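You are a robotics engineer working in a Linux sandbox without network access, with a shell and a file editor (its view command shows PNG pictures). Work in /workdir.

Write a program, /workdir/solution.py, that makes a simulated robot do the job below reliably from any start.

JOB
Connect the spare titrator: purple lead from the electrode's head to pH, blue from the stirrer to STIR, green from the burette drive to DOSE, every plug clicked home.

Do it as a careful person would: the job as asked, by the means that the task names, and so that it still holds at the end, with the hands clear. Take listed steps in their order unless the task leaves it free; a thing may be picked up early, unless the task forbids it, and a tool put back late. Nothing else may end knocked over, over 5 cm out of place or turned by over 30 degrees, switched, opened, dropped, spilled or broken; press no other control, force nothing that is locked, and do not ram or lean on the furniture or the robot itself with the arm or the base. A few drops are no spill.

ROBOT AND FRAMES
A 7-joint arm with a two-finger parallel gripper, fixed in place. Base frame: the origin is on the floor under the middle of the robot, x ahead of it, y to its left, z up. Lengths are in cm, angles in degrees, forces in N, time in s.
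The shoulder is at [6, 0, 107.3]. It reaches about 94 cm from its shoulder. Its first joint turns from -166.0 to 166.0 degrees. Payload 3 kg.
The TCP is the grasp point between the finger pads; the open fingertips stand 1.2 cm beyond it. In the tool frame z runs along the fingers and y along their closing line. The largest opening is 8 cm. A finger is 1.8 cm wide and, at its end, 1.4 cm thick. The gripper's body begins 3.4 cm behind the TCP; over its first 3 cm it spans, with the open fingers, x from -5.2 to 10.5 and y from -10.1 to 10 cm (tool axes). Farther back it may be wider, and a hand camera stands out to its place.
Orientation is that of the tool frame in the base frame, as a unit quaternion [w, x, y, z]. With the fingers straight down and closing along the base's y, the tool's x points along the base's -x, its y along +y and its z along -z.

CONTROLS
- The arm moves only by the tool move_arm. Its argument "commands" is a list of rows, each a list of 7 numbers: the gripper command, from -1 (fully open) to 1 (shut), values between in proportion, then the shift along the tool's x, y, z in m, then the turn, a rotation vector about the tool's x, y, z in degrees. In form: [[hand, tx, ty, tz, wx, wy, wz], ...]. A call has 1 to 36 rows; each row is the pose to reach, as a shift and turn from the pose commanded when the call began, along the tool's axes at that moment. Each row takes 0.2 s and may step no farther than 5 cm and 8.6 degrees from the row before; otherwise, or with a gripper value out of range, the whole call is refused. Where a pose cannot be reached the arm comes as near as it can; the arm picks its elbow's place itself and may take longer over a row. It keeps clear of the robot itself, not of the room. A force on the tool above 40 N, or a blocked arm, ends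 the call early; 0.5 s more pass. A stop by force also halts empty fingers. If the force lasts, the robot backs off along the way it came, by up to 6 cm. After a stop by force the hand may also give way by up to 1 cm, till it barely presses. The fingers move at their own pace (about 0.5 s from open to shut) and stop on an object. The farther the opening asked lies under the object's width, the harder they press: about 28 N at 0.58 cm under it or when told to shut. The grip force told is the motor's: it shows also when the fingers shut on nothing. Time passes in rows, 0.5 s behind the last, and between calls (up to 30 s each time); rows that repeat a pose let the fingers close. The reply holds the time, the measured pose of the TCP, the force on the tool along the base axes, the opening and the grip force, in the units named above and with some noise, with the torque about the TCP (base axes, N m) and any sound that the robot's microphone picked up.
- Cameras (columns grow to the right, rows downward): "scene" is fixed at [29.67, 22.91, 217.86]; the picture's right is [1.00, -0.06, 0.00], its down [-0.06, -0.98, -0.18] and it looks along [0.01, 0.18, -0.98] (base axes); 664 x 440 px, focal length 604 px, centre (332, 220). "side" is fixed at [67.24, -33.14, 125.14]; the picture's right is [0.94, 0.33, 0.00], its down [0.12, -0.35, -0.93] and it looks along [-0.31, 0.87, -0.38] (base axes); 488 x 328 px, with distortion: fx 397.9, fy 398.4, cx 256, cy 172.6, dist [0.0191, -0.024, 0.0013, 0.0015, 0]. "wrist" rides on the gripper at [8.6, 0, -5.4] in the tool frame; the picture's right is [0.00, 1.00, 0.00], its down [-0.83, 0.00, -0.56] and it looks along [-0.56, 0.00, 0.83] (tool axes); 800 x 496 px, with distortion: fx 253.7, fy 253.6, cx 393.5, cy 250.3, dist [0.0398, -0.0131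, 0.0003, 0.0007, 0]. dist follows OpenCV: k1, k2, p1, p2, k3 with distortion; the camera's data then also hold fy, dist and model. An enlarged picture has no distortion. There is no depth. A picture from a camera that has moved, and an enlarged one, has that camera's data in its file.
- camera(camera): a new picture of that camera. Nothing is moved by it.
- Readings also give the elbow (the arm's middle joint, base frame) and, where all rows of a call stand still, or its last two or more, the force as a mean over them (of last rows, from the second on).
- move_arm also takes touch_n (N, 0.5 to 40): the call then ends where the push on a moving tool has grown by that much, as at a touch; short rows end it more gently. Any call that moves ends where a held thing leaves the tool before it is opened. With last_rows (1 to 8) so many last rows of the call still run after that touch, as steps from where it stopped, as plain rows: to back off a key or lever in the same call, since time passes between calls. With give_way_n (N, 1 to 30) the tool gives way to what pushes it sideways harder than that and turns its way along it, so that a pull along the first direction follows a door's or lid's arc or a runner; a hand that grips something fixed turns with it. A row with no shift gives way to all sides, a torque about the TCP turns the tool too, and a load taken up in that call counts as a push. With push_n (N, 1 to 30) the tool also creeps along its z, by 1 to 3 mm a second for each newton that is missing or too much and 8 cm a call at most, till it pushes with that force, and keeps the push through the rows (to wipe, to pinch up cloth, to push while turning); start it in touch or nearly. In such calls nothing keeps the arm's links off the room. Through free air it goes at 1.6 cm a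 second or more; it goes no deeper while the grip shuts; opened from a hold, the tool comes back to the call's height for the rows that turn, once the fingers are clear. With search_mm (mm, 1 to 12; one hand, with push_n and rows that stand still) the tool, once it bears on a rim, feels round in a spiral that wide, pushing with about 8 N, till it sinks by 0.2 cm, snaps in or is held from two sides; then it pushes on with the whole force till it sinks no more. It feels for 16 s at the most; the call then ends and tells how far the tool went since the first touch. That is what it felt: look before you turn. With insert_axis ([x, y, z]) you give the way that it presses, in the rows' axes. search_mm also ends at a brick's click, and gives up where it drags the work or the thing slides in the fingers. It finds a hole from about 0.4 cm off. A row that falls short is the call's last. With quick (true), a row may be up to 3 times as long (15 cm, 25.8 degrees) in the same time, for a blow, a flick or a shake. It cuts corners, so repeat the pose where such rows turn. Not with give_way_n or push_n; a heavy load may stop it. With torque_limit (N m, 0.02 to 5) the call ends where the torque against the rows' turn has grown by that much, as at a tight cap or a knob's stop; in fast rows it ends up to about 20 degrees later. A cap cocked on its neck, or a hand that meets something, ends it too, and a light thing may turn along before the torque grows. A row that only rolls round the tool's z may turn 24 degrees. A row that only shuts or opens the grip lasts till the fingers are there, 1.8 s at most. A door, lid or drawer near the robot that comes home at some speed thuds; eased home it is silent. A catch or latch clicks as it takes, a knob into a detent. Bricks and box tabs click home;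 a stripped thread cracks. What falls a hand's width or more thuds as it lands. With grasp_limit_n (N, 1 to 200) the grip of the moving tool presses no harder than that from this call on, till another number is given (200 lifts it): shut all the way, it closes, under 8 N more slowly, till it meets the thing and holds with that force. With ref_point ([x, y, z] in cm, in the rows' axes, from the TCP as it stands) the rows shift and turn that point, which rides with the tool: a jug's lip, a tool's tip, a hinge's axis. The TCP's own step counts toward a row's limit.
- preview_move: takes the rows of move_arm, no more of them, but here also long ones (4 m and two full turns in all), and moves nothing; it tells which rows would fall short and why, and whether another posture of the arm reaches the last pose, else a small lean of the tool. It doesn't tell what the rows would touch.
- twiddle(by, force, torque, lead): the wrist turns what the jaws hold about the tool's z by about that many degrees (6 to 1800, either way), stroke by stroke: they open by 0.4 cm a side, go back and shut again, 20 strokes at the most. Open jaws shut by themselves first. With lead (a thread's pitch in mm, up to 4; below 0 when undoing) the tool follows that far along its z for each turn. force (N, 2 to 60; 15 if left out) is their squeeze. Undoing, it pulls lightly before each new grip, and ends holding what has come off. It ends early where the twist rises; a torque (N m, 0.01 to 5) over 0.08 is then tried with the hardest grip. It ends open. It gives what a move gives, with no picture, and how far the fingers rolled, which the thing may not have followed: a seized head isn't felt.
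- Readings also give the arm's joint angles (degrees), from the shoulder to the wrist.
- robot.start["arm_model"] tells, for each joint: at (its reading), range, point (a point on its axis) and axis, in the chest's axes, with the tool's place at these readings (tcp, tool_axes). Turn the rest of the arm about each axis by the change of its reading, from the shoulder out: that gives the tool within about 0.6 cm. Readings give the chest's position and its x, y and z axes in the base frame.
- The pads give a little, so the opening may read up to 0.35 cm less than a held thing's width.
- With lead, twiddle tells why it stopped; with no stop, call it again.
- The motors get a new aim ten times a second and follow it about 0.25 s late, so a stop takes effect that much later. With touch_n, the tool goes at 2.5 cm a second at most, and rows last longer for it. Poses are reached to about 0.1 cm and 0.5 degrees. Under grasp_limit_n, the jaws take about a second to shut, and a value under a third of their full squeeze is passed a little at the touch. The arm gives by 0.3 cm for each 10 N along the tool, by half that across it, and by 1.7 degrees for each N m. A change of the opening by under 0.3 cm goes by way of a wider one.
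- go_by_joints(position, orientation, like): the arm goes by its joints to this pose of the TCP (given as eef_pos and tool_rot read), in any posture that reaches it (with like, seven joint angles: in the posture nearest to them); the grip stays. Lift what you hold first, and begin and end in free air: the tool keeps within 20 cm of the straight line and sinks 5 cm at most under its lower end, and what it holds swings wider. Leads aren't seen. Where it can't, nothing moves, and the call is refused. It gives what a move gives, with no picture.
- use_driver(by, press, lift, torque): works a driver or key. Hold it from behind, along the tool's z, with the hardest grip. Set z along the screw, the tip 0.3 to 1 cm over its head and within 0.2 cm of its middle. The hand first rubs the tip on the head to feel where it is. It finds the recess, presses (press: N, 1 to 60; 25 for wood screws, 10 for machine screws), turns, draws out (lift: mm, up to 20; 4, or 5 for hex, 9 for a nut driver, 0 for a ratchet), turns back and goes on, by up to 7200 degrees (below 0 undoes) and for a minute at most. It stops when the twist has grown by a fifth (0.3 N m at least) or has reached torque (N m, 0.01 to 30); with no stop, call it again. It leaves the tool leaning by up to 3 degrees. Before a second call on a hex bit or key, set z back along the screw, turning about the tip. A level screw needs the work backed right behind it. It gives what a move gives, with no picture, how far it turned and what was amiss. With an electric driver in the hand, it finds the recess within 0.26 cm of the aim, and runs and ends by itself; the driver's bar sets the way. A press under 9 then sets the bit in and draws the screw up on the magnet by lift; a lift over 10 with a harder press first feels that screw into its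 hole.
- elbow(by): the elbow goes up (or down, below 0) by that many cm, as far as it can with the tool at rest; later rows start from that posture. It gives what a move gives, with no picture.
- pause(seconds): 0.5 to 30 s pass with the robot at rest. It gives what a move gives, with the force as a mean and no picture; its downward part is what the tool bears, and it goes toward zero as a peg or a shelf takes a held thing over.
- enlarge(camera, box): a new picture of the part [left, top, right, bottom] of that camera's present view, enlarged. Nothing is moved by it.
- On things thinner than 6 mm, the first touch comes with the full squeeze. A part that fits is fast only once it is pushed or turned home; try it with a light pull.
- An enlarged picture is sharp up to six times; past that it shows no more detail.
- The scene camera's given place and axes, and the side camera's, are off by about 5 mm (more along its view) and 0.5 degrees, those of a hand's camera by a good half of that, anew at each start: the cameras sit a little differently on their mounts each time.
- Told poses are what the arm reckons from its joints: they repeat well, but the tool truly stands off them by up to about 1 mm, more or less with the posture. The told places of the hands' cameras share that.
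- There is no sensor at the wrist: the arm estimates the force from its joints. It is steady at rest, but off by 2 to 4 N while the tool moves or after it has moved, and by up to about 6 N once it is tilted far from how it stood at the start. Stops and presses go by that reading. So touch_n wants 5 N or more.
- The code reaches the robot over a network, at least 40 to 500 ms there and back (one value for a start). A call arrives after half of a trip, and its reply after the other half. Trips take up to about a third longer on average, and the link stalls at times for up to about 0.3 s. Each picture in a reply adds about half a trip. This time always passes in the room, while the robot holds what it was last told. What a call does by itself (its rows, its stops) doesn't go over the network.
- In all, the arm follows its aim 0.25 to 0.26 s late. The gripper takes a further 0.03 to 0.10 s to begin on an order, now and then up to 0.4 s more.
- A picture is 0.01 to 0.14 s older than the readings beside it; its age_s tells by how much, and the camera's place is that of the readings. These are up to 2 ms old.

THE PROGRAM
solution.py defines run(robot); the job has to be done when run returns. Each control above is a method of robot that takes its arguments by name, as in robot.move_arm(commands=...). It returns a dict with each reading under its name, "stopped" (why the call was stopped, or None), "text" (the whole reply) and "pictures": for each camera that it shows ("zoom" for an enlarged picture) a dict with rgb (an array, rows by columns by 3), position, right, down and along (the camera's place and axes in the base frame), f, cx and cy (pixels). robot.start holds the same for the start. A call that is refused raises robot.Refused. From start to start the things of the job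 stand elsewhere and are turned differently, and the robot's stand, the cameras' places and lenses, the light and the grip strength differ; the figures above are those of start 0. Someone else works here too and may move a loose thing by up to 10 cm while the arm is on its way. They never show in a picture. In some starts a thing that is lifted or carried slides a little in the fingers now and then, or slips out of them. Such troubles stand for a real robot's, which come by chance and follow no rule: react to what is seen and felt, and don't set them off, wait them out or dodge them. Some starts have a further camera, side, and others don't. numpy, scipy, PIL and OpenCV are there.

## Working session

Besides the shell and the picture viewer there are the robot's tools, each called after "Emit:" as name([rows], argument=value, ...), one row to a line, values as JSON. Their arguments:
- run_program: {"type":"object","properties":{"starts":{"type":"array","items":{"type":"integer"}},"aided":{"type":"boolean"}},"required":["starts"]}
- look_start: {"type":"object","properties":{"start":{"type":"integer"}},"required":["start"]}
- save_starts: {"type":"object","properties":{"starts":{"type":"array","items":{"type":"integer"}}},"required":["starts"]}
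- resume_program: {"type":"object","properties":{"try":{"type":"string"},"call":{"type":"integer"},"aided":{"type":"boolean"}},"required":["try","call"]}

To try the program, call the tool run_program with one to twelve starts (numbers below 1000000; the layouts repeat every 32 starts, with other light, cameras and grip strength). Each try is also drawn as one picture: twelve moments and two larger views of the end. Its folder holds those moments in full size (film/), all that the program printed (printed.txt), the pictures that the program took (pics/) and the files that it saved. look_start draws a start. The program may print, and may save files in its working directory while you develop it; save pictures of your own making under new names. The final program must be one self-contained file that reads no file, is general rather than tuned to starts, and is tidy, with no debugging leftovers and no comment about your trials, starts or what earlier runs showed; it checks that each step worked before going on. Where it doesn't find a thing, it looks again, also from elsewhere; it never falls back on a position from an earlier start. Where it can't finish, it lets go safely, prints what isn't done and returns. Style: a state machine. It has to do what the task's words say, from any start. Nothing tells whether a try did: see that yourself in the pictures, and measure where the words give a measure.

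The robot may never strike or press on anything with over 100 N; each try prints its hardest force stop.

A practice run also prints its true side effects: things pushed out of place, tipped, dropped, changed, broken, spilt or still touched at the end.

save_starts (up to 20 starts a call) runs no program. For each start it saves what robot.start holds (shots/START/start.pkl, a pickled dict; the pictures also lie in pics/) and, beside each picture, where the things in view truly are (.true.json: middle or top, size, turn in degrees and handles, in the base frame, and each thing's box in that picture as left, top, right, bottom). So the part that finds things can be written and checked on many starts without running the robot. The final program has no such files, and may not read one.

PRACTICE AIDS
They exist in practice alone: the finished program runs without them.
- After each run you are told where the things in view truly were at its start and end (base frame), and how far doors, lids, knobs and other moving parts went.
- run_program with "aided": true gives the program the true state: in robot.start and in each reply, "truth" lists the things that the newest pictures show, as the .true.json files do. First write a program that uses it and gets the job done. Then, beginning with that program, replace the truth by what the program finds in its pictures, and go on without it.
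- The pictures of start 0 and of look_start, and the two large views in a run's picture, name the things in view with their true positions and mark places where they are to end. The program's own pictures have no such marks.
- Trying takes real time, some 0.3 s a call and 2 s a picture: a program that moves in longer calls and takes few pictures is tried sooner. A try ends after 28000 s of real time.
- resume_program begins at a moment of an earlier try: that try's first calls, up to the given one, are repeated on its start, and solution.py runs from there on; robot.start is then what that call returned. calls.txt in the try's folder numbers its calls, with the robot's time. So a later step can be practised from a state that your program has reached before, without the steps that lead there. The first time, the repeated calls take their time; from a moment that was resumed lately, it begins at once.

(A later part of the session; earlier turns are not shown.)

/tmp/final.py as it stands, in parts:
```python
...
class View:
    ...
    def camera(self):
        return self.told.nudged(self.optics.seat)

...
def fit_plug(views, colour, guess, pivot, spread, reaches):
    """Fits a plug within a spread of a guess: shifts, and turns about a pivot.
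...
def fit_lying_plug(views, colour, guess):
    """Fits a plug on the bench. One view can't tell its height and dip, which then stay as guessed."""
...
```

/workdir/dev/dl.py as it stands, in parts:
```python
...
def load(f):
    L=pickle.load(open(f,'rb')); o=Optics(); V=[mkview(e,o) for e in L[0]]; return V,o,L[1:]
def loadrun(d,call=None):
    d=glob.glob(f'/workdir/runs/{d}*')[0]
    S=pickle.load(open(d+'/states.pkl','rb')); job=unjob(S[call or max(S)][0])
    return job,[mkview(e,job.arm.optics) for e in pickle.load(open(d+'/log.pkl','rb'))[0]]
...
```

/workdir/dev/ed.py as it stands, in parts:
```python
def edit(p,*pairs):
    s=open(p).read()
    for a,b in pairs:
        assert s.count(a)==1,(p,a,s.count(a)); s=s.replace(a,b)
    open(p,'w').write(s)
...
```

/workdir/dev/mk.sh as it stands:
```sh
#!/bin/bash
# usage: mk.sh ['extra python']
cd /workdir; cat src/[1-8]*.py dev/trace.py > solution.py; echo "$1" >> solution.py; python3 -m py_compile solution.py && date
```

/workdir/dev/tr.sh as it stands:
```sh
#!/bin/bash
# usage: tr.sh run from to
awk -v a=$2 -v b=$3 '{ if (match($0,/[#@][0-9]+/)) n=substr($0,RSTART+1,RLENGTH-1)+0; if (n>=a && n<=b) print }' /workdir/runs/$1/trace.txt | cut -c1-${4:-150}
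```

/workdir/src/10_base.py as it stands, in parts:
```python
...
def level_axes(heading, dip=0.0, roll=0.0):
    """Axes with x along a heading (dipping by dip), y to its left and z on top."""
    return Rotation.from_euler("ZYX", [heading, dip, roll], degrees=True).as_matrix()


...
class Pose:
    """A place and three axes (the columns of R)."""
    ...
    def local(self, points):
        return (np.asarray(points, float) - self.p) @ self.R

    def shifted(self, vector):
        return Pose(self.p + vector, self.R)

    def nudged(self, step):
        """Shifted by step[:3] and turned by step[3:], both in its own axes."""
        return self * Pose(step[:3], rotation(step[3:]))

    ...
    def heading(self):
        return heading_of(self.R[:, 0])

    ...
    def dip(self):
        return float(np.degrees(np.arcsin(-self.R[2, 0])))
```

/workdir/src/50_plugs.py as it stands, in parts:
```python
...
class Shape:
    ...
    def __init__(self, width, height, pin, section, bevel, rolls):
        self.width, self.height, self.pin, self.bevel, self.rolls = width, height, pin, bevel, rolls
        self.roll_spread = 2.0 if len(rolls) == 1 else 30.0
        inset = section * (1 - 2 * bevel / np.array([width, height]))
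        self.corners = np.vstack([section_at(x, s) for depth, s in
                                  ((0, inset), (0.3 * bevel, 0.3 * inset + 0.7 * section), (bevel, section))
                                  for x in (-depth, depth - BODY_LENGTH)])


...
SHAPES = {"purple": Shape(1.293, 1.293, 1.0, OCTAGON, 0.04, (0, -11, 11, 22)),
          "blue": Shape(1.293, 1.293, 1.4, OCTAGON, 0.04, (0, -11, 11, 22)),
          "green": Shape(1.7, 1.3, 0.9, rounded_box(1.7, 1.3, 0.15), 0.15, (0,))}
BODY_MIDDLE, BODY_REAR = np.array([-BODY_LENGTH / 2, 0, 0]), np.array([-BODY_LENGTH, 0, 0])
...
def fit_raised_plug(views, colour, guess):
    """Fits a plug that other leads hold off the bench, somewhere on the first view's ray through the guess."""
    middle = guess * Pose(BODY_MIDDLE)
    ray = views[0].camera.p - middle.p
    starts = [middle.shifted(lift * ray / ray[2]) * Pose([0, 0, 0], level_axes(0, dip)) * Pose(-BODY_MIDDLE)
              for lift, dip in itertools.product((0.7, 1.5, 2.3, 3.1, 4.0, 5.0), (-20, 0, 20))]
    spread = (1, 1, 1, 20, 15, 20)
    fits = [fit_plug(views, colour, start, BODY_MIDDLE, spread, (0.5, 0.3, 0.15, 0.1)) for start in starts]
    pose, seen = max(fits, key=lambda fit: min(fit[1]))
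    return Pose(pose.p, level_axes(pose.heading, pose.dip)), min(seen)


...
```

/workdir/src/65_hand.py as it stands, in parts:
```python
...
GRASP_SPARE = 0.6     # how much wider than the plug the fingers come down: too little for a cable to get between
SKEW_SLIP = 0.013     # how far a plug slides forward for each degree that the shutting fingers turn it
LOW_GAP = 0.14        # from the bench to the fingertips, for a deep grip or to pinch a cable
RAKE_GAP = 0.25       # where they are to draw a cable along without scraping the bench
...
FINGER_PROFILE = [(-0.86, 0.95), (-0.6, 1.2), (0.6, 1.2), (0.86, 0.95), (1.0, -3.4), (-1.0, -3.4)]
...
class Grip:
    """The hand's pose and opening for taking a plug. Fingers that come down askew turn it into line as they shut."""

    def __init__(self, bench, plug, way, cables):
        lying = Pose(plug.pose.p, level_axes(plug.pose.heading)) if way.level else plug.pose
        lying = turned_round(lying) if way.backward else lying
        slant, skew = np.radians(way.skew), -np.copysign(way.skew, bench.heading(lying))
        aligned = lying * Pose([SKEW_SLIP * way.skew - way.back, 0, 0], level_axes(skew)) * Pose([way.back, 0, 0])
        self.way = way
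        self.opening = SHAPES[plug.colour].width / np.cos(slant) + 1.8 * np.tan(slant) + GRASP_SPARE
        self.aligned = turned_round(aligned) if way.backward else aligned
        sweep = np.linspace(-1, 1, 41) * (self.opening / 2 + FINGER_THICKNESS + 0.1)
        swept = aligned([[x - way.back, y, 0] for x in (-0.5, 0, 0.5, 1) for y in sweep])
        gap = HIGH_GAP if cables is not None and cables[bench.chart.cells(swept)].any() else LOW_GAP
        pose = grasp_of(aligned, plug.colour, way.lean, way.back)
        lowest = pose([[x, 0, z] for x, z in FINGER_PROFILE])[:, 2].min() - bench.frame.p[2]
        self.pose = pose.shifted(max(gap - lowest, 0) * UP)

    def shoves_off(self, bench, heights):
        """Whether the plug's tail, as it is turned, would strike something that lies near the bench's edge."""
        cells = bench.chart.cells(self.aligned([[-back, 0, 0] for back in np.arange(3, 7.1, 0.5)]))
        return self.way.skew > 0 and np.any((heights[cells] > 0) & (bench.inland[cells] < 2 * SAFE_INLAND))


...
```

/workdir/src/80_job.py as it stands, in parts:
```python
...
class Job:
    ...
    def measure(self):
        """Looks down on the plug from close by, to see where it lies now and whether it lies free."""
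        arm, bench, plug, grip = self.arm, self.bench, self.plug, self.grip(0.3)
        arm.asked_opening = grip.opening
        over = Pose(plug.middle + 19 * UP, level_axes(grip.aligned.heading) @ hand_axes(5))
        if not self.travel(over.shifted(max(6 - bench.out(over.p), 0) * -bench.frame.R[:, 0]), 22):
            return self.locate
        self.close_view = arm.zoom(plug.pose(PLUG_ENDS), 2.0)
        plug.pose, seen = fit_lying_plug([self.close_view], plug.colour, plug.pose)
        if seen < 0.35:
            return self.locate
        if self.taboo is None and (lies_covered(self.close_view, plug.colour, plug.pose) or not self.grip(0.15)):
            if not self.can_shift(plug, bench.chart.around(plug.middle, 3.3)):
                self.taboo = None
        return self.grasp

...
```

View /workdir/runs/064_start235/film.png

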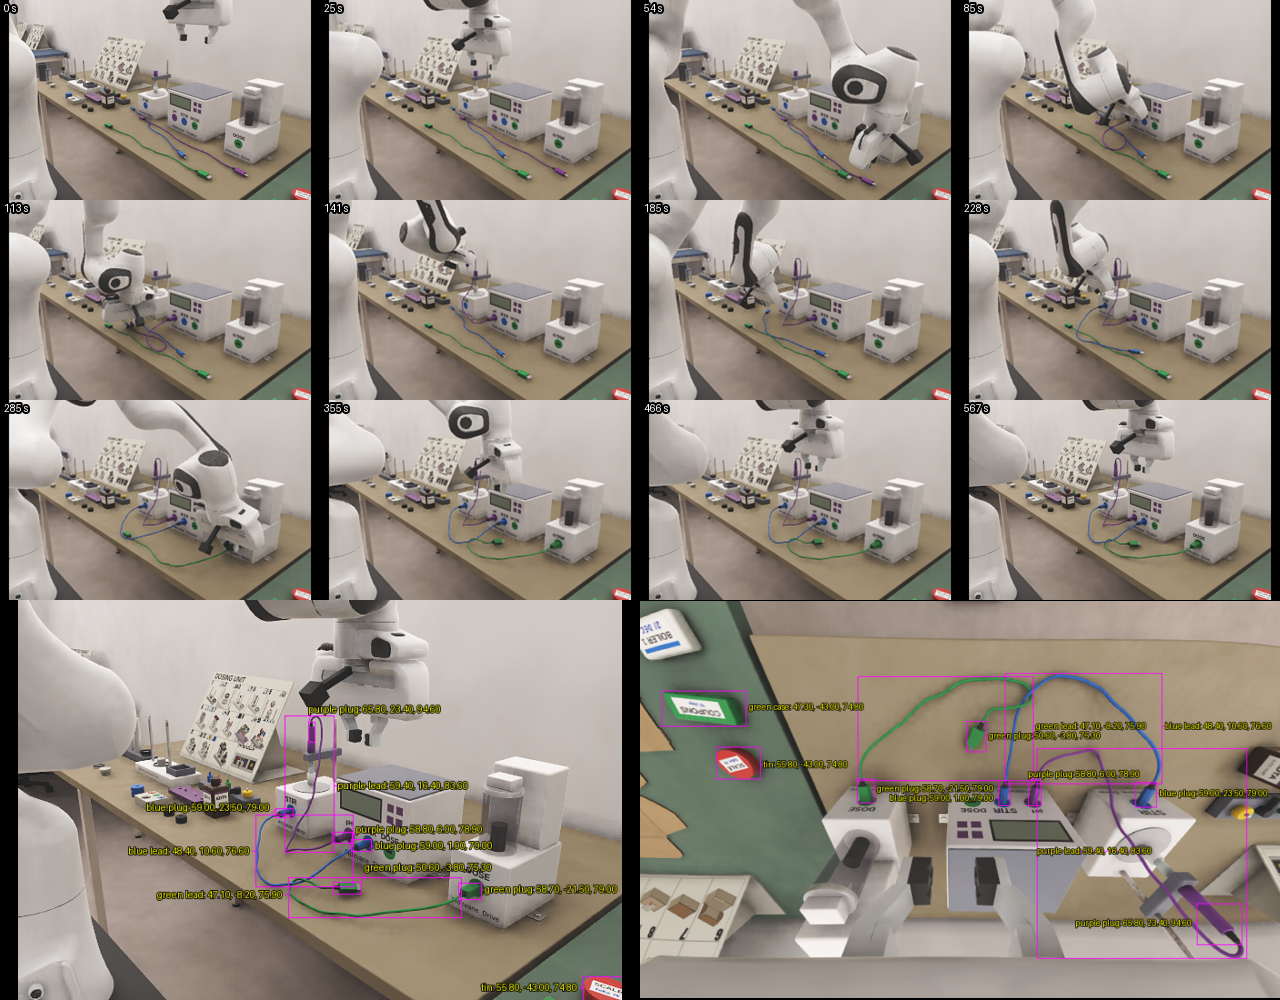

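```bash
cd /workdir && cat dev/multi.py | head -40; python3 dev/multi.py 3 0.55 064_start235:189,064_start235:196,064_start235:199,064_start235:207,064_start235:209,064_start235:218; dev/tr.sh 064_start235 262 383 170 | grep -v '^   #' | head -150
```

```text
exec(open('dev/dl.py').read())
# usage: multi.py cols scale run:tag,tag ...
cols=int(sys.argv[1]); k=float(sys.argv[2]); ims=[]
for a in sys.argv[3:]:
    r,tags=a.split(':'); L=pickle.load(open(f'runs/{r}/log.pkl','rb'))[0]
    for t in tags.split(','):
        for e in L:
            if e[0].split('#')[1]==t:
                im=cv2.resize(bgr(mkview(e,None))[::-1,::-1],None,fx=k,fy=k,interpolation=cv2.INTER_AREA if k<1 else cv2.INTER_CUBIC); cv2.putText(im,f'{r[3:]} {e[0]}',(4,16),0,0.55,(0,0,255),2); ims.append(im)
sheet(ims,cols)
locate @262 DOSE 
choose @262 DOSE 
inspect @262 DOSE 
choose @262 DOSE 
check @262 DOSE 
     refit_socket [0.03, 0.02, -0.08] [0.0, 0.0, 0.0]
     fit_seated_plug green [-0.06, -0.0, -0.02] [1.5, -0.1, -1.5]
choose @264 the burette drive 
check @264 the burette drive 
     refit_socket [0.02, 0.06, -0.08] [0.0, 0.0, 0.0]
     fit_seated_plug blue [0.0, 0.0, 0.01] [-12.0, -0.0, -0.2]
choose @266 STIR 
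check @266 STIR 
     refit_socket [0.01, 0.06, -0.02] [0.0, 0.0, 0.0]
     fit_seated_plug purple [-0.22, 0.01, 0.01] [-0.8, 0.2, -1.2]
     refit_socket [0.02, 0.01, -0.03] [0.0, 0.0, 0.0]
     fit_seated_plug purple [-0.22, 0.02, 0.01] [7.0, 0.2, -2.4]
     refit_socket [-0.01, 0.04, -0.02] [0.0, 0.0, 0.0]
     fit_seated_plug purple [-0.21, 0.01, 0.01] [5.4, -0.2, -1.9]
regrip @272 pH 
insert @275 pH 
release @276 pH 
choose @278 pH 
check @278 pH 
     refit_socket [0.01, 0.04, -0.02] [0.0, 0.0, 0.0]
     fit_seated_plug purple [-0.03, -0.01, -0.0] [0.8, 0.2, 0.6]
choose @280 pH 
inspect @280 pH 
choose @280 pH 
check @280 pH 
     refit_socket [0.04, 0.03, -0.14] [0.0, 0.0, 0.0]
     fit_seated_plug green [-0.07, -0.0, -0.01] [2.0, 0.9, -1.1]
choose @282 the burette drive 
check @282 the burette drive 
     refit_socket [0.03, 0.07, -0.07] [0.0, 0.0, 0.0]
     fit_seated_plug blue [-0.0, -0.01, 0.0] [3.2, -0.2, -0.4]
choose @284 STIR 
check @284 STIR 
     refit_socket [-0.0, 0.04, -0.03] [0.0, 0.0, 0.0]
     fit_seated_plug purple [-0.03, -0.01, -0.0] [-0.3, 0.0, 0.6]
choose @286 pH 
check @286 pH 
     refit_socket [0.01, 0.04, -0.05] [0.0, 0.0, 0.0]
     fit_seated_plug blue [-0.01, -0.01, 0.01] [0.3, 1.5, 0.9]
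choose @288 the stirrer 
check @288 the stirrer 
     refit_socket [0.0, -0.02, -0.02] [0.0, 0.0, 0.0]
     fit_seated_plug purple [-0.08, 0.0, -0.01] [-1.3, 0.7, -1.5]
     refit_socket [-0.02, -0.02, 0.01] [0.0, 0.0, 0.0]
     fit_seated_plug purple [-0.07, 0.01, 0.0] [-0.8, 0.5, -1.4]
choose @292 the electrode's head 
inspect @292 the electrode's head 
choose @292 the electrode's head 
locate @292 DOSE 
measure @294 DOSE green u-5.05 v5.94 z0.65 h-5
     fit_lying_plug u-4.93 v5.94 z0.65 h-8 dip -0.1 seen 0.35
grasp @296 DOSE 
     fit_lying_plug u-4.95 v6.02 z1.18 h-14 dip -1.4 seen 0.27
     fit_raised_plug u-4.77 v6.20 z1.03 h-9 dip 11.1 seen 0.73
fumble @301 DOSE 
locate @303 DOSE 
measure @305 DOSE green u-4.71 v5.80 z0.65 h-11
     fit_lying_plug u-4.98 v5.94 z0.66 h-16 dip -0.3 seen 0.31
locate @307 DOSE 
measure @309 DOSE green u-5.00 v5.97 z0.66 h-16
     fit_lying_plug u-5.05 v5.94 z0.66 h-17 dip -0.3 seen 0.27
locate @311 DOSE 
measure @313 DOSE green u-4.90 v5.86 z0.66 h-14
     fit_lying_plug u-5.10 v6.00 z0.65 h-19 dip -0.2 seen 0.27
locate @315 DOSE 
measure @317 DOSE green u-4.91 v5.88 z0.66 h-14
     fit_lying_plug u-5.06 v5.92 z0.66 h-17 dip -0.4 seen 0.33
locate @319 DOSE 
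measure @321 DOSE green u-4.94 v5.87 z0.66 h-15
     fit_lying_plug u-5.09 v5.92 z0.66 h-17 dip -0.4 seen 0.33
locate @323 DOSE 
measure @325 DOSE green u-4.83 v5.88 z0.65 h-13
     fit_lying_plug u-5.03 v5.99 z0.66 h-16 dip -0.2 seen 0.25
locate @327 DOSE 
measure @329 DOSE green u-4.91 v5.89 z0.66 h-15
     fit_lying_plug u-5.01 v6.00 z0.66 h-17 dip -0.2 seen 0.29
locate @331 DOSE 
choose @331 DOSE 
locate @331 DOSE 
measure @333 DOSE green u-4.89 v5.82 z0.65 h-6
     fit_lying_plug u-4.93 v5.85 z0.65 h-8 dip 0.0 seen 0.39
grasp @335 DOSE 
     fit_lying_plug u-4.97 v6.03 z1.13 h-16 dip -3.8 seen 0.27
     fit_raised_plug u-4.75 v6.17 z1.02 h-9 dip 9.7 seen 0.54
fumble @340 DOSE 
locate @342 DOSE 
measure @344 DOSE green u-5.03 v5.86 z0.65 h-8
     fit_lying_plug u-4.95 v5.91 z0.65 h-8 dip 0.0 seen 0.43
grasp @346 DOSE 
     fit_lying_plug u-5.00 v6.10 z1.25 h-15 dip -4.8 seen 0.31
     fit_raised_plug u-4.80 v6.21 z1.06 h-9 dip 9.2 seen 0.46
fumble @351 DOSE 
     plan_rake plug u-4.95 v5.91 z0.65 h-8 -> op 0.0 u-2.36 v10.13 z1.62 h0 => u-2.36 v14.13 z1.62 h0
rake @353 DOSE green u-4.95 v5.91 z0.65 h-8
locate @358 DOSE 
measure @360 DOSE green u-5.54 v8.04 z0.66 h-27
     fit_lying_plug u-5.60 v8.10 z0.66 h-28 dip -0.2 seen 0.31
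locate @362 DOSE 
measure @364 DOSE green u-5.44 v8.07 z0.65 h-25
     fit_lying_plug u-5.62 v8.01 z0.65 h-27 dip -0.0 seen 0.29
locate @366 DOSE 
measure @368 DOSE green u-5.43 v8.02 z0.65 h-23
     fit_lying_plug u-5.56 v8.13 z0.65 h-28 dip 0.0 seen 0.27
locate @370 DOSE 
measure @372 DOSE green u-5.43 v8.03 z0.65 h-24
     fit_lying_plug u-5.53 v8.10 z0.65 h-28 dip -0.1 seen 0.25
locate @374 DOSE 
measure @376 DOSE green u-5.44 v8.04 z0.65 h-24
     fit_lying_plug u-5.67 v8.07 z0.65 h-29 dip -0.2 seen 0.29
locate @378 DOSE 
measure @380 DOSE green u-5.44 v8.01 z0.66 h-25
     fit_lying_plug u-5.56 v8.09 z0.66 h-28 dip -0.2 seen 0.29
locate @382 DOSE 
choose @382 DOSE 
inspect @382 DOSE 
finish @382 DOSE 
report @383 DOSE Traceback (most recent call last):
  File "/workdir/dev/multi.py", line 5, in <module>
    r,tags=a.split(':'); L=pickle.load(open(f'runs/{r}/log.pkl','rb'))[0]
    ^^^^^^
ValueError: too many values to unpack (expected 2)
```

View /workdir/view/a.png

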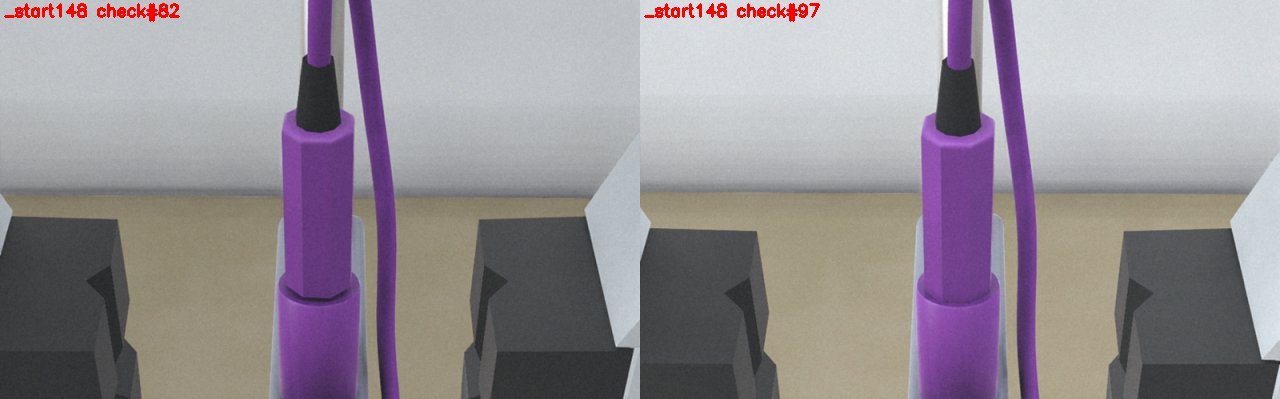

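```bash
cd /workdir && python3 - <<'E'
import pickle
L=pickle.load(open('runs/064_start235/log.pkl','rb'))[0]
print([e[0] for e in L][55:100])
E
python3 dev/multi.py 3 0.55 064_start235:189,197,199,207,209,218,297
```

```text
['measure#199', 'locate#201', 'measure#203', 'locate#205', 'measure#207', 'grasp#209', 'locate#216', 'measure#218', 'locate#220', 'measure#222', 'locate#224', 'measure#226', 'locate#228', 'measure#230', 'locate#232', 'measure#234', 'locate#236', 'measure#238', 'locate#240', 'measure#242', 'locate#244', 'measure#246', 'locate#248', 'measure#250', 'locate#252', 'measure#254', 'locate#256', 'measure#258', 'locate#260', 'measure#262', 'check#264', 'check#266', 'check#268', 'check#270', 'check#272', 'check#280', 'check#282', 'check#284', 'check#286', 'check#288', 'check#290', 'check#292', 'locate#294', 'measure#296', 'grasp#298']
```

View /workdir/view/a.png

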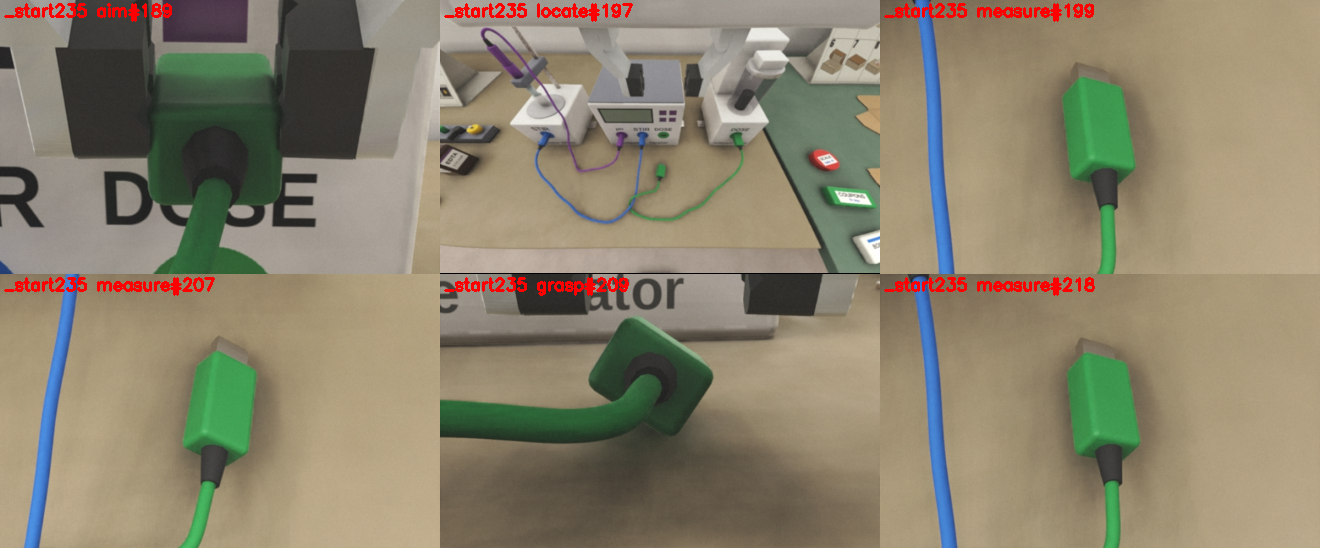

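```bash
cd /workdir && for d in runs/0[3-6]*; do [ -f $d/trace.txt ] || continue; grep -B4 '^put_down' $d/trace.txt | grep -E 'fit_held|put_down|back_off' | tr '\n' ' ' | sed "s|^|$d |" | cut -c1-260; grep -q '^put_down' $d/trace.txt && echo; done | grep put_down; echo; python3 - <<'E'
import glob,re,collections
P=collections.defaultdict(list)
for f in sorted(glob.glob('runs/0[4-6]*/trace.txt')):
    sock=None
    for l in open(f):
        m=re.match(r'aim @\d+ (.*?) *$',l)
        if m: sock=m.group(1)
        m=re.match(r'\s+fit_held_plug \[(.*?)\] \[(.*?)\]',l)
        if m: P[sock].append([float(x) for x in (m.group(1)+','+m.group(2)).split(',')])
import numpy as np
for k,v in P.items():
    v=np.array(v); print(k,len(v),'pitch pct',np.percentile(v[:,4],[0,1,5,25,50,75,95,100]).round(1))
E
```

```text
runs/030_start66      fit_held_plug [-0.21, 0.01, 0.26] [-0.0, -5.6, -0.1] put_down @120 STIR  
runs/034_start78      fit_held_plug [0.12, 0.03, 0.55] [-0.0, -9.7, 0.9] put_down @96 STIR  
runs/035_start79      fit_held_plug [0.16, -0.09, 0.31] [0.0, -8.8, -0.4] put_down @128 STIR  
runs/037_start85      fit_held_plug [0.2, 0.05, 0.21] [-0.0, -9.1, 0.7] put_down @179 STIR  
runs/043_start104      fit_held_plug [0.22, 0.05, 0.28] [-0.0, -6.8, 1.2] put_down @274 STIR  
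runs/044_start104      fit_held_plug [0.04, 0.06, 0.36] [-0.0, -7.3, 0.2] put_down @244 DOSE  
runs/046_start136      fit_held_plug [0.19, 0.03, 0.35] [-0.0, -10.6, 0.2] put_down @171 DOSE  
runs/047_start119      fit_held_plug [0.12, -0.0, 0.19] [-0.0, -7.1, 1.4] put_down @158 STIR  
runs/048_start124      fit_held_plug [0.14, -0.02, 0.05] [-0.0, -8.2, 0.2] put_down @168 DOSE       fit_held_plug [0.25, 0.04, 0.1] [-0.0, -7.8, -0.0] put_down @186 DOSE  
runs/048_start129      fit_held_plug [0.2, -0.02, 0.26] [-0.0, -7.4, -0.5] put_down @170 DOSE  
runs/063_start226      fit_held_plug [0.13, -0.03, 0.15] [0.0, -14.7, 0.2] put_down @214 DOSE  
runs/064_start235      fit_held_plug [0.18, 0.03, 0.24] [0.0, -7.4, 0.1] put_down @190 DOSE  

pH 72 pitch pct [-5.7 -5.6 -4.1 -1.9 -0.9 -0.4  0.2  4. ]
the electrode's head 80 pitch pct [-14.9 -10.4  -7.4  -2.7  -0.8  -0.2   5.8   9.7]
the stirrer 76 pitch pct [-5.1 -4.2 -3.3 -1.1 -0.5 -0.2  0.6  1. ]
STIR 79 pitch pct [-7.1 -6.9 -3.8 -1.2 -0.7 -0.2  0.8 11.6]
the burette drive 72 pitch pct [-10.   -8.   -5.8  -2.4  -1.7  -1.1   0.1   1.2]
DOSE 77 pitch pct [-14.7 -11.6  -7.5  -1.9  -0.7   0.7   2.6   3.8]
```

```bash
cd /workdir && cat dev/trace.py; cat dev/dl.py; cat dev/film.py; cat dev/ed.py
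```

```text
# ======== development harness
import re,pickle,sys,types,zlib,time as _time
LOG=[]; CALLS=[0]; STATE=['']; JOB=[None]
View.__getstate__=lambda s:{k:v for k,v in s.__dict__.items() if k not in('rgb','dark','hsv','masks','tints')}
Arm.__getstate__=lambda s:{k:v for k,v in s.__dict__.items() if k not in('robot',)}
Chart.__getstate__=lambda s:{'frame':s.frame}
Chart.__setstate__=lambda s,d:s.__init__(d['frame'])
def B(p):
    b=JOB[0].bench; q=b.frame.local(p.p); return 'u%.2f v%.2f z%.2f h%.0f'%(q[1],-q[0],q[2],b.heading(p))
class Spy:
    def __init__(s,r): s.r=r; s.start=r.start; s.Refused=r.Refused
    def __getattr__(s,n):
        def f(**k):
            CALLS[0]+=1
            r=getattr(s.r,n)(**k)
            if 'eef_pos' in r and JOB[0].bench and n not in('camera','enlarge'):
                w,x,y,z=r['tool_rot']; t=Pose(r['eef_pos'],Rotation.from_quat([x,y,z,w]).as_matrix())
                print('   #%d t%.0f'%(CALLS[0],r['clock']),n[:4],len(k.get('commands',[])),B(t),'F',(np.array(r['ft_force'])@JOB[0].bench.frame.R).round(0).astype(int).tolist(),'w',r['grip_width'],np.round(r['joint angles']).astype(int).tolist(),r.get('heard',''),(r['stopped'] or '')[:(400 if 'limit' in (r['stopped'] or '') else 60)],r.get('the tool went since the first touch',''),file=FULL)
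                if r['stopped'] and 'push_n' not in k: NOTES.append('#%d %s'%(CALLS[0],'touch' if 'as was asked' in r['stopped'] else re.sub(r'in row \d+: |the force on the tool passed its | \(the read.*','',r['stopped'][8:80])))
                if any('out of reach' in x for x in r): NOTES.append('#%d short'%CALLS[0])
                if n=='go_by_joints': NOTES.append('JOINTS')
                if 'push_n' in k: NOTES.append('feel')
                if r.get('heard'): NOTES.append(str(r['heard']))
            return r
        return f
NOTES=[]
def _keep(f):
    def g(s,*a):
        v=f(s,*a); LOG.append((f'{STATE[0]}#{CALLS[0]}',cv2.imencode('.png',v.raw,[16,1])[1],v.told.p,v.told.R,v.focal,v.centre,v.dist,v.tool.p,v.tool.R,v.opening)); return v
    return g
Arm.look=_keep(Arm.look); Arm.zoom=_keep(Arm.zoom)
def _tell(name,fmt):
    f=globals()[name]
    def g(*a):
        r=f(*a)
        try: t=fmt(r,*a)
        except Exception as e: t=repr(e)
        if t: print('    ',name,t,file=FULL)
        return r
    globals()[name]=g
def _rel(a,b):
    d=a.inverse()*b; return '%s %s'%(d.p.round(2).tolist(),rotation_vector(d.R).round(1).tolist())
_tell('fit_lying_plug',lambda r,v,c,g:'' if v[0].dist.any() else f'{B(r[0])} dip {np.degrees(-r[0].R[2,0]):.1f} seen {r[1]:.2f}')
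_tell('fit_held_plug',lambda r,v,c,g:_rel(g,r) if r else 'NONE')
_tell('refit_socket',lambda r,v,s:_rel(s.pose,r) if r is not s.pose else 'KEPT')
_tell('fit_seated_plug',lambda r,v,c,s:c+' '+(_rel(s,r) if r else 'NONE'))
_tell('fit_raised_plug',lambda r,v,c,g:f'{B(r[0])} dip {r[0].dip:.1f} seen {r[1]:.2f}')
_tell('lies_covered',lambda r,*a:r and 'COVERED')
_tell('plan_spot',lambda r,b,v,p,*a:STATE[0]=='lay_down' and f'{p.colour} {B(p.pose)} -> {r and B(r)}')
_tell('plan_rake',lambda r,b,v,p,*a:f'plug {B(p.pose)} -> '+(f'op {r[0]} {B(r[1])} => {B(r[2])}' if r else 'NONE'))
_tell('plan_tow',lambda r,b,v,c,l,*a:f'{c} from {l[0].round(1)} len {len(l)/2} -> '+(f'{B(r[1])} => {B(r[2])}' if r else 'NONE'))
def run(robot):
    global FULL
    _m=types.ModuleType(__name__); _m.__dict__.update(globals()); sys.modules[__name__]=_m
    FULL=open('trace.txt','w'); spy=Spy(robot); line=[]
    if RESUME:
        f,n=RESUME; job,name=pickle.load(open(f'/workdir/runs/{f}/states.pkl','rb'))[n]; job=pickle.loads(zlib.decompress(job) if job[:1]==b'x' else job); job.__dict__.setdefault('taboo',None); job.__dict__.setdefault('rescues',0); job.__dict__.setdefault('last_try',16); job.__dict__.pop('spot',None); job.__dict__.setdefault('swivels',itertools.cycle(SWIVELS)); job.arm.__dict__.setdefault('cramped',False); [k.__dict__.setdefault('pushes',0) for k in job.bench.sockets]; job.arm.robot=spy; job.arm.note(robot.start); state=getattr(job,name); CALLS[0]=int(n)
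    else: job=Job(spy); state=job.search
    JOB[0]=job; states={}; t0=_time.process_time()
    try:
        while state and len(line)<MAXSTEPS and not STOP(job,state.__name__):
            n=STATE[0]=state.__name__
            if n in('choose','locate','carry','inspect','measure','rake','check','aim','lay_down') and CALLS[0] not in states: states[CALLS[0]]=(zlib.compress(pickle.dumps(job),1),n)
            print(f'{n} @{CALLS[0]}',job.socket.name if job.socket else '',job.plug.colour+' '+B(job.plug.pose) if n in('measure','rake') else '',file=FULL); FULL.flush()
            c=CALLS[0]; state=state()
            line.append((n[:3] if n!='choose' else '\n'+job.socket.name[-4:] if state==job.locate else '')+(f'{job.plug.colour[0]}@{c}' if n in('rake','put_down','regrip','lay_down') else f'@{c}' if n=='tow' else f'@{c}' if (n=='choose' and state==job.locate) else '')+('('+';'.join(NOTES)+')' if NOTES else '')); NOTES.clear()
    finally:
        t=re.sub(r' +',' ',' '.join(line).replace('\n','| ')); t=re.sub(r'ins\((#\d+ touch;)?snap\)','INS',t).replace('loc mea gra lif car aim INS rel che','OK').replace('loc mea gra lif lay','mv').replace('ins che che che che che che ins fin rep','END').replace('sea sur','').replace('loc rak','rak'); print(t,end=' '); import resource; print('cpu %.0f'%(_time.process_time()-t0),'MB',resource.getrusage(0).ru_maxrss//1000,'plugged',[int(s.plugged) for s in job.bench.sockets] if job.bench else None)
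        states[CALLS[0]]=(zlib.compress(pickle.dumps(job),1),state.__name__ if state else 'finish')
        FULL.close(); pickle.dump((LOG,),open('log.pkl','wb')); pickle.dump(states,open('states.pkl','wb'))
RESUME=None; MAXSTEPS=220; STOP=lambda job,n:False
import glob,pickle,sys,types,json,time
exec(''.join(open(f).read() for f in sorted(glob.glob('/workdir/src/[1-8]*.py'))))
Chart.__setstate__=lambda s,d:s.__init__(d['frame'])
_m=types.ModuleType('<run_path>'); _m.__dict__.update(globals()); sys.modules['<run_path>']=_m
def mkview(e,o):
    v=View.__new__(View); v.tag,v.raw,p,R,v.focal,v.centre,v.dist,tp,tR,v.opening=e[:10]
    v.raw=v.raw if v.raw.ndim==3 else cv2.imdecode(v.raw,1); v.told=Pose(p,R); v.tool=Pose(tp,tR); v.optics=o; v.size=np.array(v.raw.shape[1::-1]); return v
import zlib
def unjob(s): return pickle.loads(zlib.decompress(s) if s[:1]==b'x' else s)
def load(f):
    L=pickle.load(open(f,'rb')); o=Optics(); V=[mkview(e,o) for e in L[0]]; return V,o,L[1:]
def loadrun(d,call=None):
    d=glob.glob(f'/workdir/runs/{d}*')[0]
    S=pickle.load(open(d+'/states.pkl','rb')); job=unjob(S[call or max(S)][0])
    return job,[mkview(e,job.arm.optics) for e in pickle.load(open(d+'/log.pkl','rb'))[0]]
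def dots(im,px,c=(0,0,255),k=1,r=1):
    for u in np.atleast_2d(px):
        if abs(u).max()<5000: cv2.circle(im,tuple(np.round(((u+.5)*k-.5)*8).astype(int).tolist()),r*8,c,-1,cv2.LINE_AA,3)
def bgr(v,k=1): return cv2.resize(np.ascontiguousarray(v.raw[:,:,::-1]),None,fx=k,fy=k,interpolation=cv2.INTER_CUBIC)
def sheet(ims,cols,f='view/a.png'):
    H=max(i.shape[0] for i in ims);W=max(i.shape[1] for i in ims)
    ims=[np.pad(i,((0,H-i.shape[0]),(0,W-i.shape[1]),(0,0))) for i in ims]
    while len(ims)%cols: ims.append(np.zeros_like(ims[0]))
    cv2.imwrite(f,np.vstack([np.hstack(ims[i:i+cols]) for i in range(0,len(ims),cols)]))
import cv2,glob,sys,numpy as np
r=sys.argv[1]; fs=sorted(glob.glob(f'runs/{r}/film/*.png')); ims=[cv2.imread(fs[int(i)]) for i in sys.argv[2].split(',')]
print(ims[0].shape); k=float(sys.argv[3]) if sys.argv[3:] else 1
ims=[cv2.resize(i,None,fx=k,fy=k,interpolation=cv2.INTER_AREA) for i in ims]
while len(ims)%2: ims.append(ims[0]*0)
cv2.imwrite('view/a.png',np.vstack([np.hstack(ims[i:i+2]) for i in range(0,len(ims),2)]))
def edit(p,*pairs):
    s=open(p).read()
    for a,b in pairs:
        assert s.count(a)==1,(p,a,s.count(a)); s=s.replace(a,b)
    open(p,'w').write(s)
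def cut(p,a,b,new):
    s=open(p).read(); i=s.index(a); j=s.index(b,i) if b else len(s); open(p,'w').write(s[:i]+new+s[j:])
```

```bash
cd /workdir && cat > dev/t_roll.py <<'E'
exec(open('dev/dl.py').read())
def roll_of(p): return float(np.degrees(np.arctan2(p.R[2,1],p.R[2,2])))
def fit_rolled(views,colour,guess):
    flat=Pose(guess.p,level_axes(guess.heading))
    spread=(2,2,0.02,15,0.5,40) if len(views)==1 else (2,2,0.4,15,8,40)
    fits=[fit_plug(views,colour,flat.nudged([0,0,0.35,r,0,0]),BODY_MIDDLE,spread,(0.6,0.4,0.25,0.15,0.1)) for r in (-50,-25,25,50)]
    return fits
job,V=loadrun('064_start235',197); b=job.bench
B=lambda p:(lambda q:'u%.2f v%.2f z%.2f h%.0f dip %.0f roll %.0f'%(q[1],-q[0],q[2],b.heading(p),p.dip,roll_of(p)))(b.frame.local(p.p))
D={int(v.tag.split('#')[1]):v for v in V}
g=job.plug.pose
for n in (199,207,218,296,335,362):
    gg=g if n<360 else b.frame*Pose([-8.04,-5.5,0.65],level_axes(-27))
    p,s=fit_lying_plug([D[n]],'green',gg); print(n,'flat',B(p),s)
    for p,s in fit_rolled([D[n]],'green',p): print('   ',B(p),np.round(s,2))
for a,c in ((207,209),(296,298),(335,337),(346,348)):
    p,s=fit_lying_plug([D[a]],'green',g)
    print(a,c)
    for p,s in fit_rolled([D[a],D[c]],'green',p): print('   ',B(p),np.round(s,2))
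job,_=loadrun('064_start235',179); g=job.plug.pose
for vs in ([181],[181,183]):
    p,s=fit_lying_plug([D[n] for n in vs],'green',g); print(vs,'flat',B(p),s)
    for p,s in fit_rolled([D[n] for n in vs],'green',p): print('   ',B(p),np.round(s,2))
E
python3 dev/t_roll.py
```

```text
199 flat u-4.90 v5.98 z0.66 h-17 dip -0 roll 0 0.27450980392156865
    u-4.61 v6.08 z0.78 h-2 dip 9 roll -33 [0.71]
    u-4.61 v6.05 z0.86 h-4 dip 5 roll -32 [0.69]
    u-4.59 v6.11 z1.13 h-4 dip -5 roll 26 [0.71]
    u-4.57 v6.08 z1.28 h2 dip -10 roll 37 [0.68]
207 flat u-4.78 v5.92 z0.66 h-15 dip -0 roll -0 0.39215686274509803
    u-4.57 v6.10 z0.84 h-1 dip 8 roll -41 [0.7]
    u-4.59 v6.08 z0.93 h-6 dip 4 roll -25 [0.67]
    u-4.60 v6.08 z1.07 h-6 dip -3 roll 31 [0.69]
    u-4.60 v6.12 z1.13 h-1 dip -7 roll 47 [0.76]
218 flat u-5.15 v5.96 z0.66 h-18 dip -0 roll 0 0.3333333333333333
    u-4.79 v6.06 z0.71 h-2 dip 9 roll -34 [0.75]
    u-4.79 v6.07 z0.83 h-4 dip 6 roll -32 [0.73]
    u-4.77 v6.06 z1.15 h-5 dip -5 roll 24 [0.69]
    u-4.76 v6.06 z1.34 h2 dip -11 roll 38 [0.75]
296 flat u-4.99 v5.89 z0.66 h-16 dip -0 roll 0 0.3333333333333333
    u-4.76 v6.09 z0.84 h-1 dip 8 roll -41 [0.68]
    u-4.78 v6.06 z0.93 h-6 dip 4 roll -26 [0.63]
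    u-4.79 v6.07 z1.08 h-7 dip -3 roll 31 [0.69]
    u-4.79 v6.11 z1.14 h-2 dip -7 roll 45 [0.75]
335 flat u-4.96 v6.00 z0.66 h-16 dip -0 roll 0 0.29411764705882354
    u-4.76 v6.06 z0.81 h-2 dip 8 roll -41 [0.74]
    u-4.77 v6.07 z0.92 h-7 dip 4 roll -27 [0.69]
    u-4.77 v6.04 z1.09 h-7 dip -3 roll 29 [0.71]
    u-4.78 v6.10 z1.16 h-3 dip -7 roll 45 [0.76]
362 flat u-5.61 v8.09 z0.65 h-28 dip 0 roll 0 0.3137254901960784
    u-5.33 v8.13 z0.75 h-12 dip 9 roll -37 [0.69]
    u-5.35 v8.08 z0.87 h-16 dip 5 roll -32 [0.65]
    u-5.32 v8.11 z1.11 h-16 dip -4 roll 26 [0.69]
    u-5.30 v8.18 z1.22 h-11 dip -9 roll 39 [0.63]
207 209
    u-4.17 v6.24 z1.06 h9 dip 5 roll -56 [0.39 0.57]
    u-4.60 v6.20 z1.18 h-6 dip 4 roll -21 [0.63 0.21]
    u-4.59 v6.21 z1.00 h-15 dip 11 roll 32 [0.94 0.77]
    u-4.59 v6.21 z1.00 h-15 dip 11 roll 33 [0.94 0.82]
296 298
    u-4.44 v6.22 z1.19 h2 dip 2 roll -57 [0.41 0.41]
    u-4.79 v6.12 z1.14 h-6 dip 5 roll -24 [0.69 0.25]
    u-4.78 v6.20 z1.03 h-16 dip 11 roll 32 [0.92 0.86]
    u-4.78 v6.20 z1.03 h-16 dip 11 roll 32 [0.94 0.84]
335 337
    u-4.72 v6.38 z1.47 h-13 dip -4 roll -48 [0.65 0.23]
    u-4.79 v6.00 z1.02 h-6 dip 6 roll -26 [0.69 0.21]
    u-4.75 v6.17 z1.01 h-15 dip 10 roll 32 [0.94 0.84]
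    u-4.75 v6.17 z1.01 h-15 dip 10 roll 32 [0.96 0.88]
346 348
    u-4.78 v6.23 z0.81 h3 dip 10 roll -50 [0.64 0.3 ]
    u-4.82 v6.19 z1.10 h-5 dip 7 roll -25 [0.67 0.3 ]
    u-4.81 v6.21 z1.01 h-16 dip 11 roll 32 [0.98 0.84]
    u-4.81 v6.21 z1.01 h-16 dip 11 roll 32 [0.88 0.84]
[181] flat u13.38 v16.42 z0.65 h87 dip 0 roll 0 0.9607843137254902
    u13.18 v16.46 z0.97 h87 dip 0 roll -69 [0.7]
    u13.22 v16.41 z1.00 h87 dip -0 roll -2 [0.82]
    u13.22 v16.43 z0.99 h87 dip 0 roll 1 [0.82]
    u13.17 v16.42 z0.99 h88 dip -0 roll 70 [0.73]
[181, 183] flat u13.35 v16.40 z0.69 h87 dip 1 roll 0 0.8076923076923077
    u13.33 v16.45 z0.95 h56 dip -14 roll -68 [0.86 0.28]
    u13.35 v16.40 z0.69 h87 dip 1 roll -1 [0.9  0.79]
    u13.35 v16.40 z0.69 h87 dip 1 roll -2 [0.92 0.79]
    u13.21 v16.31 z1.22 h104 dip -12 roll 57 [0.53 0.46]<string>:9: DeprecationWarning: Pickle, copy, and deepcopy support will be removed from itertools in Python 3.14.
```

```bash
cd /workdir && cat > /tmp/e1.py <<'E'
exec(open('dev/ed.py').read())
edit('src/10_base.py',
('''        return float(np.degrees(np.arcsin(-self.R[2, 0])))
''','''        return float(np.degrees(np.arcsin(-self.R[2, 0])))

    @property
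    def roll(self):
        return float(np.degrees(np.arctan2(self.R[2, 1], self.R[2, 2])))
'''))
edit('src/50_plugs.py',
('''        self.roll_spread = 2.0 if len(rolls) == 1 else 30.0
''','''        self.flat = width > height
        self.roll_spread = 2.0 if self.flat else 30.0
'''),
('''    """Fits a plug that other leads hold off the bench, somewhere on the first view's ray through the guess."""
    middle = guess * Pose(BODY_MIDDLE)
    ray = views[0].camera.p - middle.p
    starts = [middle.shifted(lift * ray / ray[2]) * Pose([0, 0, 0], level_axes(0, dip)) * Pose(-BODY_MIDDLE)
              for lift, dip in itertools.product((0.7, 1.5, 2.3, 3.1, 4.0, 5.0), (-20, 0, 20))]
''','''    """Fits a plug that other leads hold off the bench, or a flat one that its cable twists up on one edge.

    It is sought along the first view's ray through the guess.
    """
    middle, flat = guess * Pose(BODY_MIDDLE), SHAPES[colour].flat
    ray = views[0].camera.p - middle.p
    stances = [(lift, dip, 0) for lift in (0.7, 1.5, 2.3, 3.1, 4.0, 5.0) for dip in (-20, 0, 20)]
    stances += [(lift, 0, roll) for lift in (0.35, 1.1) for roll in (-50, -25, 25, 50) if flat]
    starts = [middle.shifted(lift * ray / ray[2]) * Pose([0, 0, 0], level_axes(0, dip, roll)) * Pose(-BODY_MIDDLE)
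              for lift, dip, roll in stances]
'''),
('''    pose, seen = max(fits, key=lambda fit: min(fit[1]))
    return Pose(pose.p, level_axes(pose.heading, pose.dip)), min(seen)
''','''    pose, seen = max(fits, key=lambda fit: min(fit[1]))
    return Pose(pose.p, level_axes(pose.heading, pose.dip, pose.roll if flat else 0)), min(seen)
'''))
edit('src/65_hand.py',
('''LOW_GAP = 0.14 ''','''MOST_ROLL = 17.0      # how far the hand can roll with a plug before its body comes near the bench
LOW_GAP = 0.14 '''),
('''    """The hand's pose and opening for taking a plug. Fingers that come down askew turn it into line as they shut."""
''','''    """The hand's pose and opening for taking a plug. Fingers that meet it askew turn it into line as they shut."""
'''),
('''        lying = Pose(plug.pose.p, level_axes(plug.pose.heading)) if way.level else plug.pose
''','''        roll = np.clip(plug.pose.roll, -MOST_ROLL, MOST_ROLL)
        lying = Pose(plug.pose.p, level_axes(plug.pose.heading, 0 if way.level else plug.pose.dip, roll))
'''),
('''        self.opening = SHAPES[plug.colour].width / np.cos(slant) + 1.8 * np.tan(slant) + GRASP_SPARE
''','''        width = SHAPES[plug.colour].width + min(0.02 * abs(plug.pose.roll - roll), 0.3)
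        self.opening = width / np.cos(slant) + 1.8 * np.tan(slant) + GRASP_SPARE
'''),
('''        lowest = pose([[x, 0, z] for x, z in FINGER_PROFILE])[:, 2].min() - bench.frame.p[2]
''','''        lowest = pose([[x, y, z] for x, z in FINGER_PROFILE for y in sweep[[0, -1]]])[:, 2].min() - bench.frame.p[2]
'''))
edit('src/80_job.py',
('''        if seen < 0.35:
            return self.locate
''','''        if seen < 0.35 and fit_raised_plug([self.close_view], plug.colour, plug.pose)[1] < 0.6:
            return self.locate
'''))
E
python3 /tmp/e1.py && dev/mk.sh "RESUME=('064_start235',195); STOP=lambda j,n:n=='inspect'; MAXSTEPS=30"
```

```text
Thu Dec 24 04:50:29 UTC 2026
```

Emit:
resume_program(try="064_start235", call=195)

```text
start 235: the program ran to its end; ended at 358 s after 20 calls; force stops 0; side effects: none; picture: runs/065_start235/film.png
truly, at the start (base frame, cm): green lead middle [44.3, 1.4, 74.3]; green plug middle [42.8, 23.8, 74.6], turned 3.0 degrees; green plug middle [45.3, -21.1, 74.6], turned -177.0 degrees; blue lead middle [55.0, 12.0, 74.3]; blue plug middle [61.0, 33.8, 74.7], turned -16.0 degrees; blue plug middle [48.5, -9.8, 74.7], turned 164.0 degrees; purple lead middle [55.8, -2.6, 74.3]; purple plug middle [57.3, 21.9, 74.7], turned -3.0 degrees; purple plug middle [53.9, -27.0, 74.7], turned 176.0 degrees
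truly, at the end (base frame, cm): green lead middle [49.2, -9.7, 76.4]; green plug middle [58.7, -4.1, 79.0], turned -89.0 degrees; green plug middle [58.7, -21.5, 79.0], turned -91.0 degrees; blue lead middle [48.6, 10.2, 76.5]; blue plug middle [59.0, 23.5, 79.0], turned -89.0 degrees; blue plug middle [59.0, 1.0, 79.0], turned -90.0 degrees; purple lead middle [59.4, 16.5, 83.5]; purple plug middle [65.8, 23.4, 94.6], turned -1.0 degrees; purple plug middle [58.6, 6.0, 78.9], turned -92.0 degrees; tin middle [55.8, -43.0, 74.8], turned -75.0 degrees; green case middle [47.3, -43.0, 74.8], turned -96.0 degrees; white flask middle [38.9, -43.8, 74.9], turned -82.0 degrees
truly, parts that move: mailer left inner wall turns from 90 (shut) to 0 (open) degrees: 0 at the start, 0 to 0 on the way, 0 at the end; mailer left wall top turns from 90 (shut) to 0 (open) degrees: 0 at the start, 0 to 0 on the way, 0 at the end; mailer left outer wall turns from 90 (shut) to 0 (open) degrees: 0 at the start, 0 to 0 on the way, 0 at the end; mailer left back ear turns from 90 (shut) to 0 (open) degrees: 0 at the start, 0 to 0 on the way, 0 at the end; mailer left front ear turns from 90 (shut) to 0 (open) degrees: -0 at the start, -0 to -0 on the way, -0 at the end
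OK  cpu 6 MB 267 plugged [1, 1, 1, 1, 1, 1]
```

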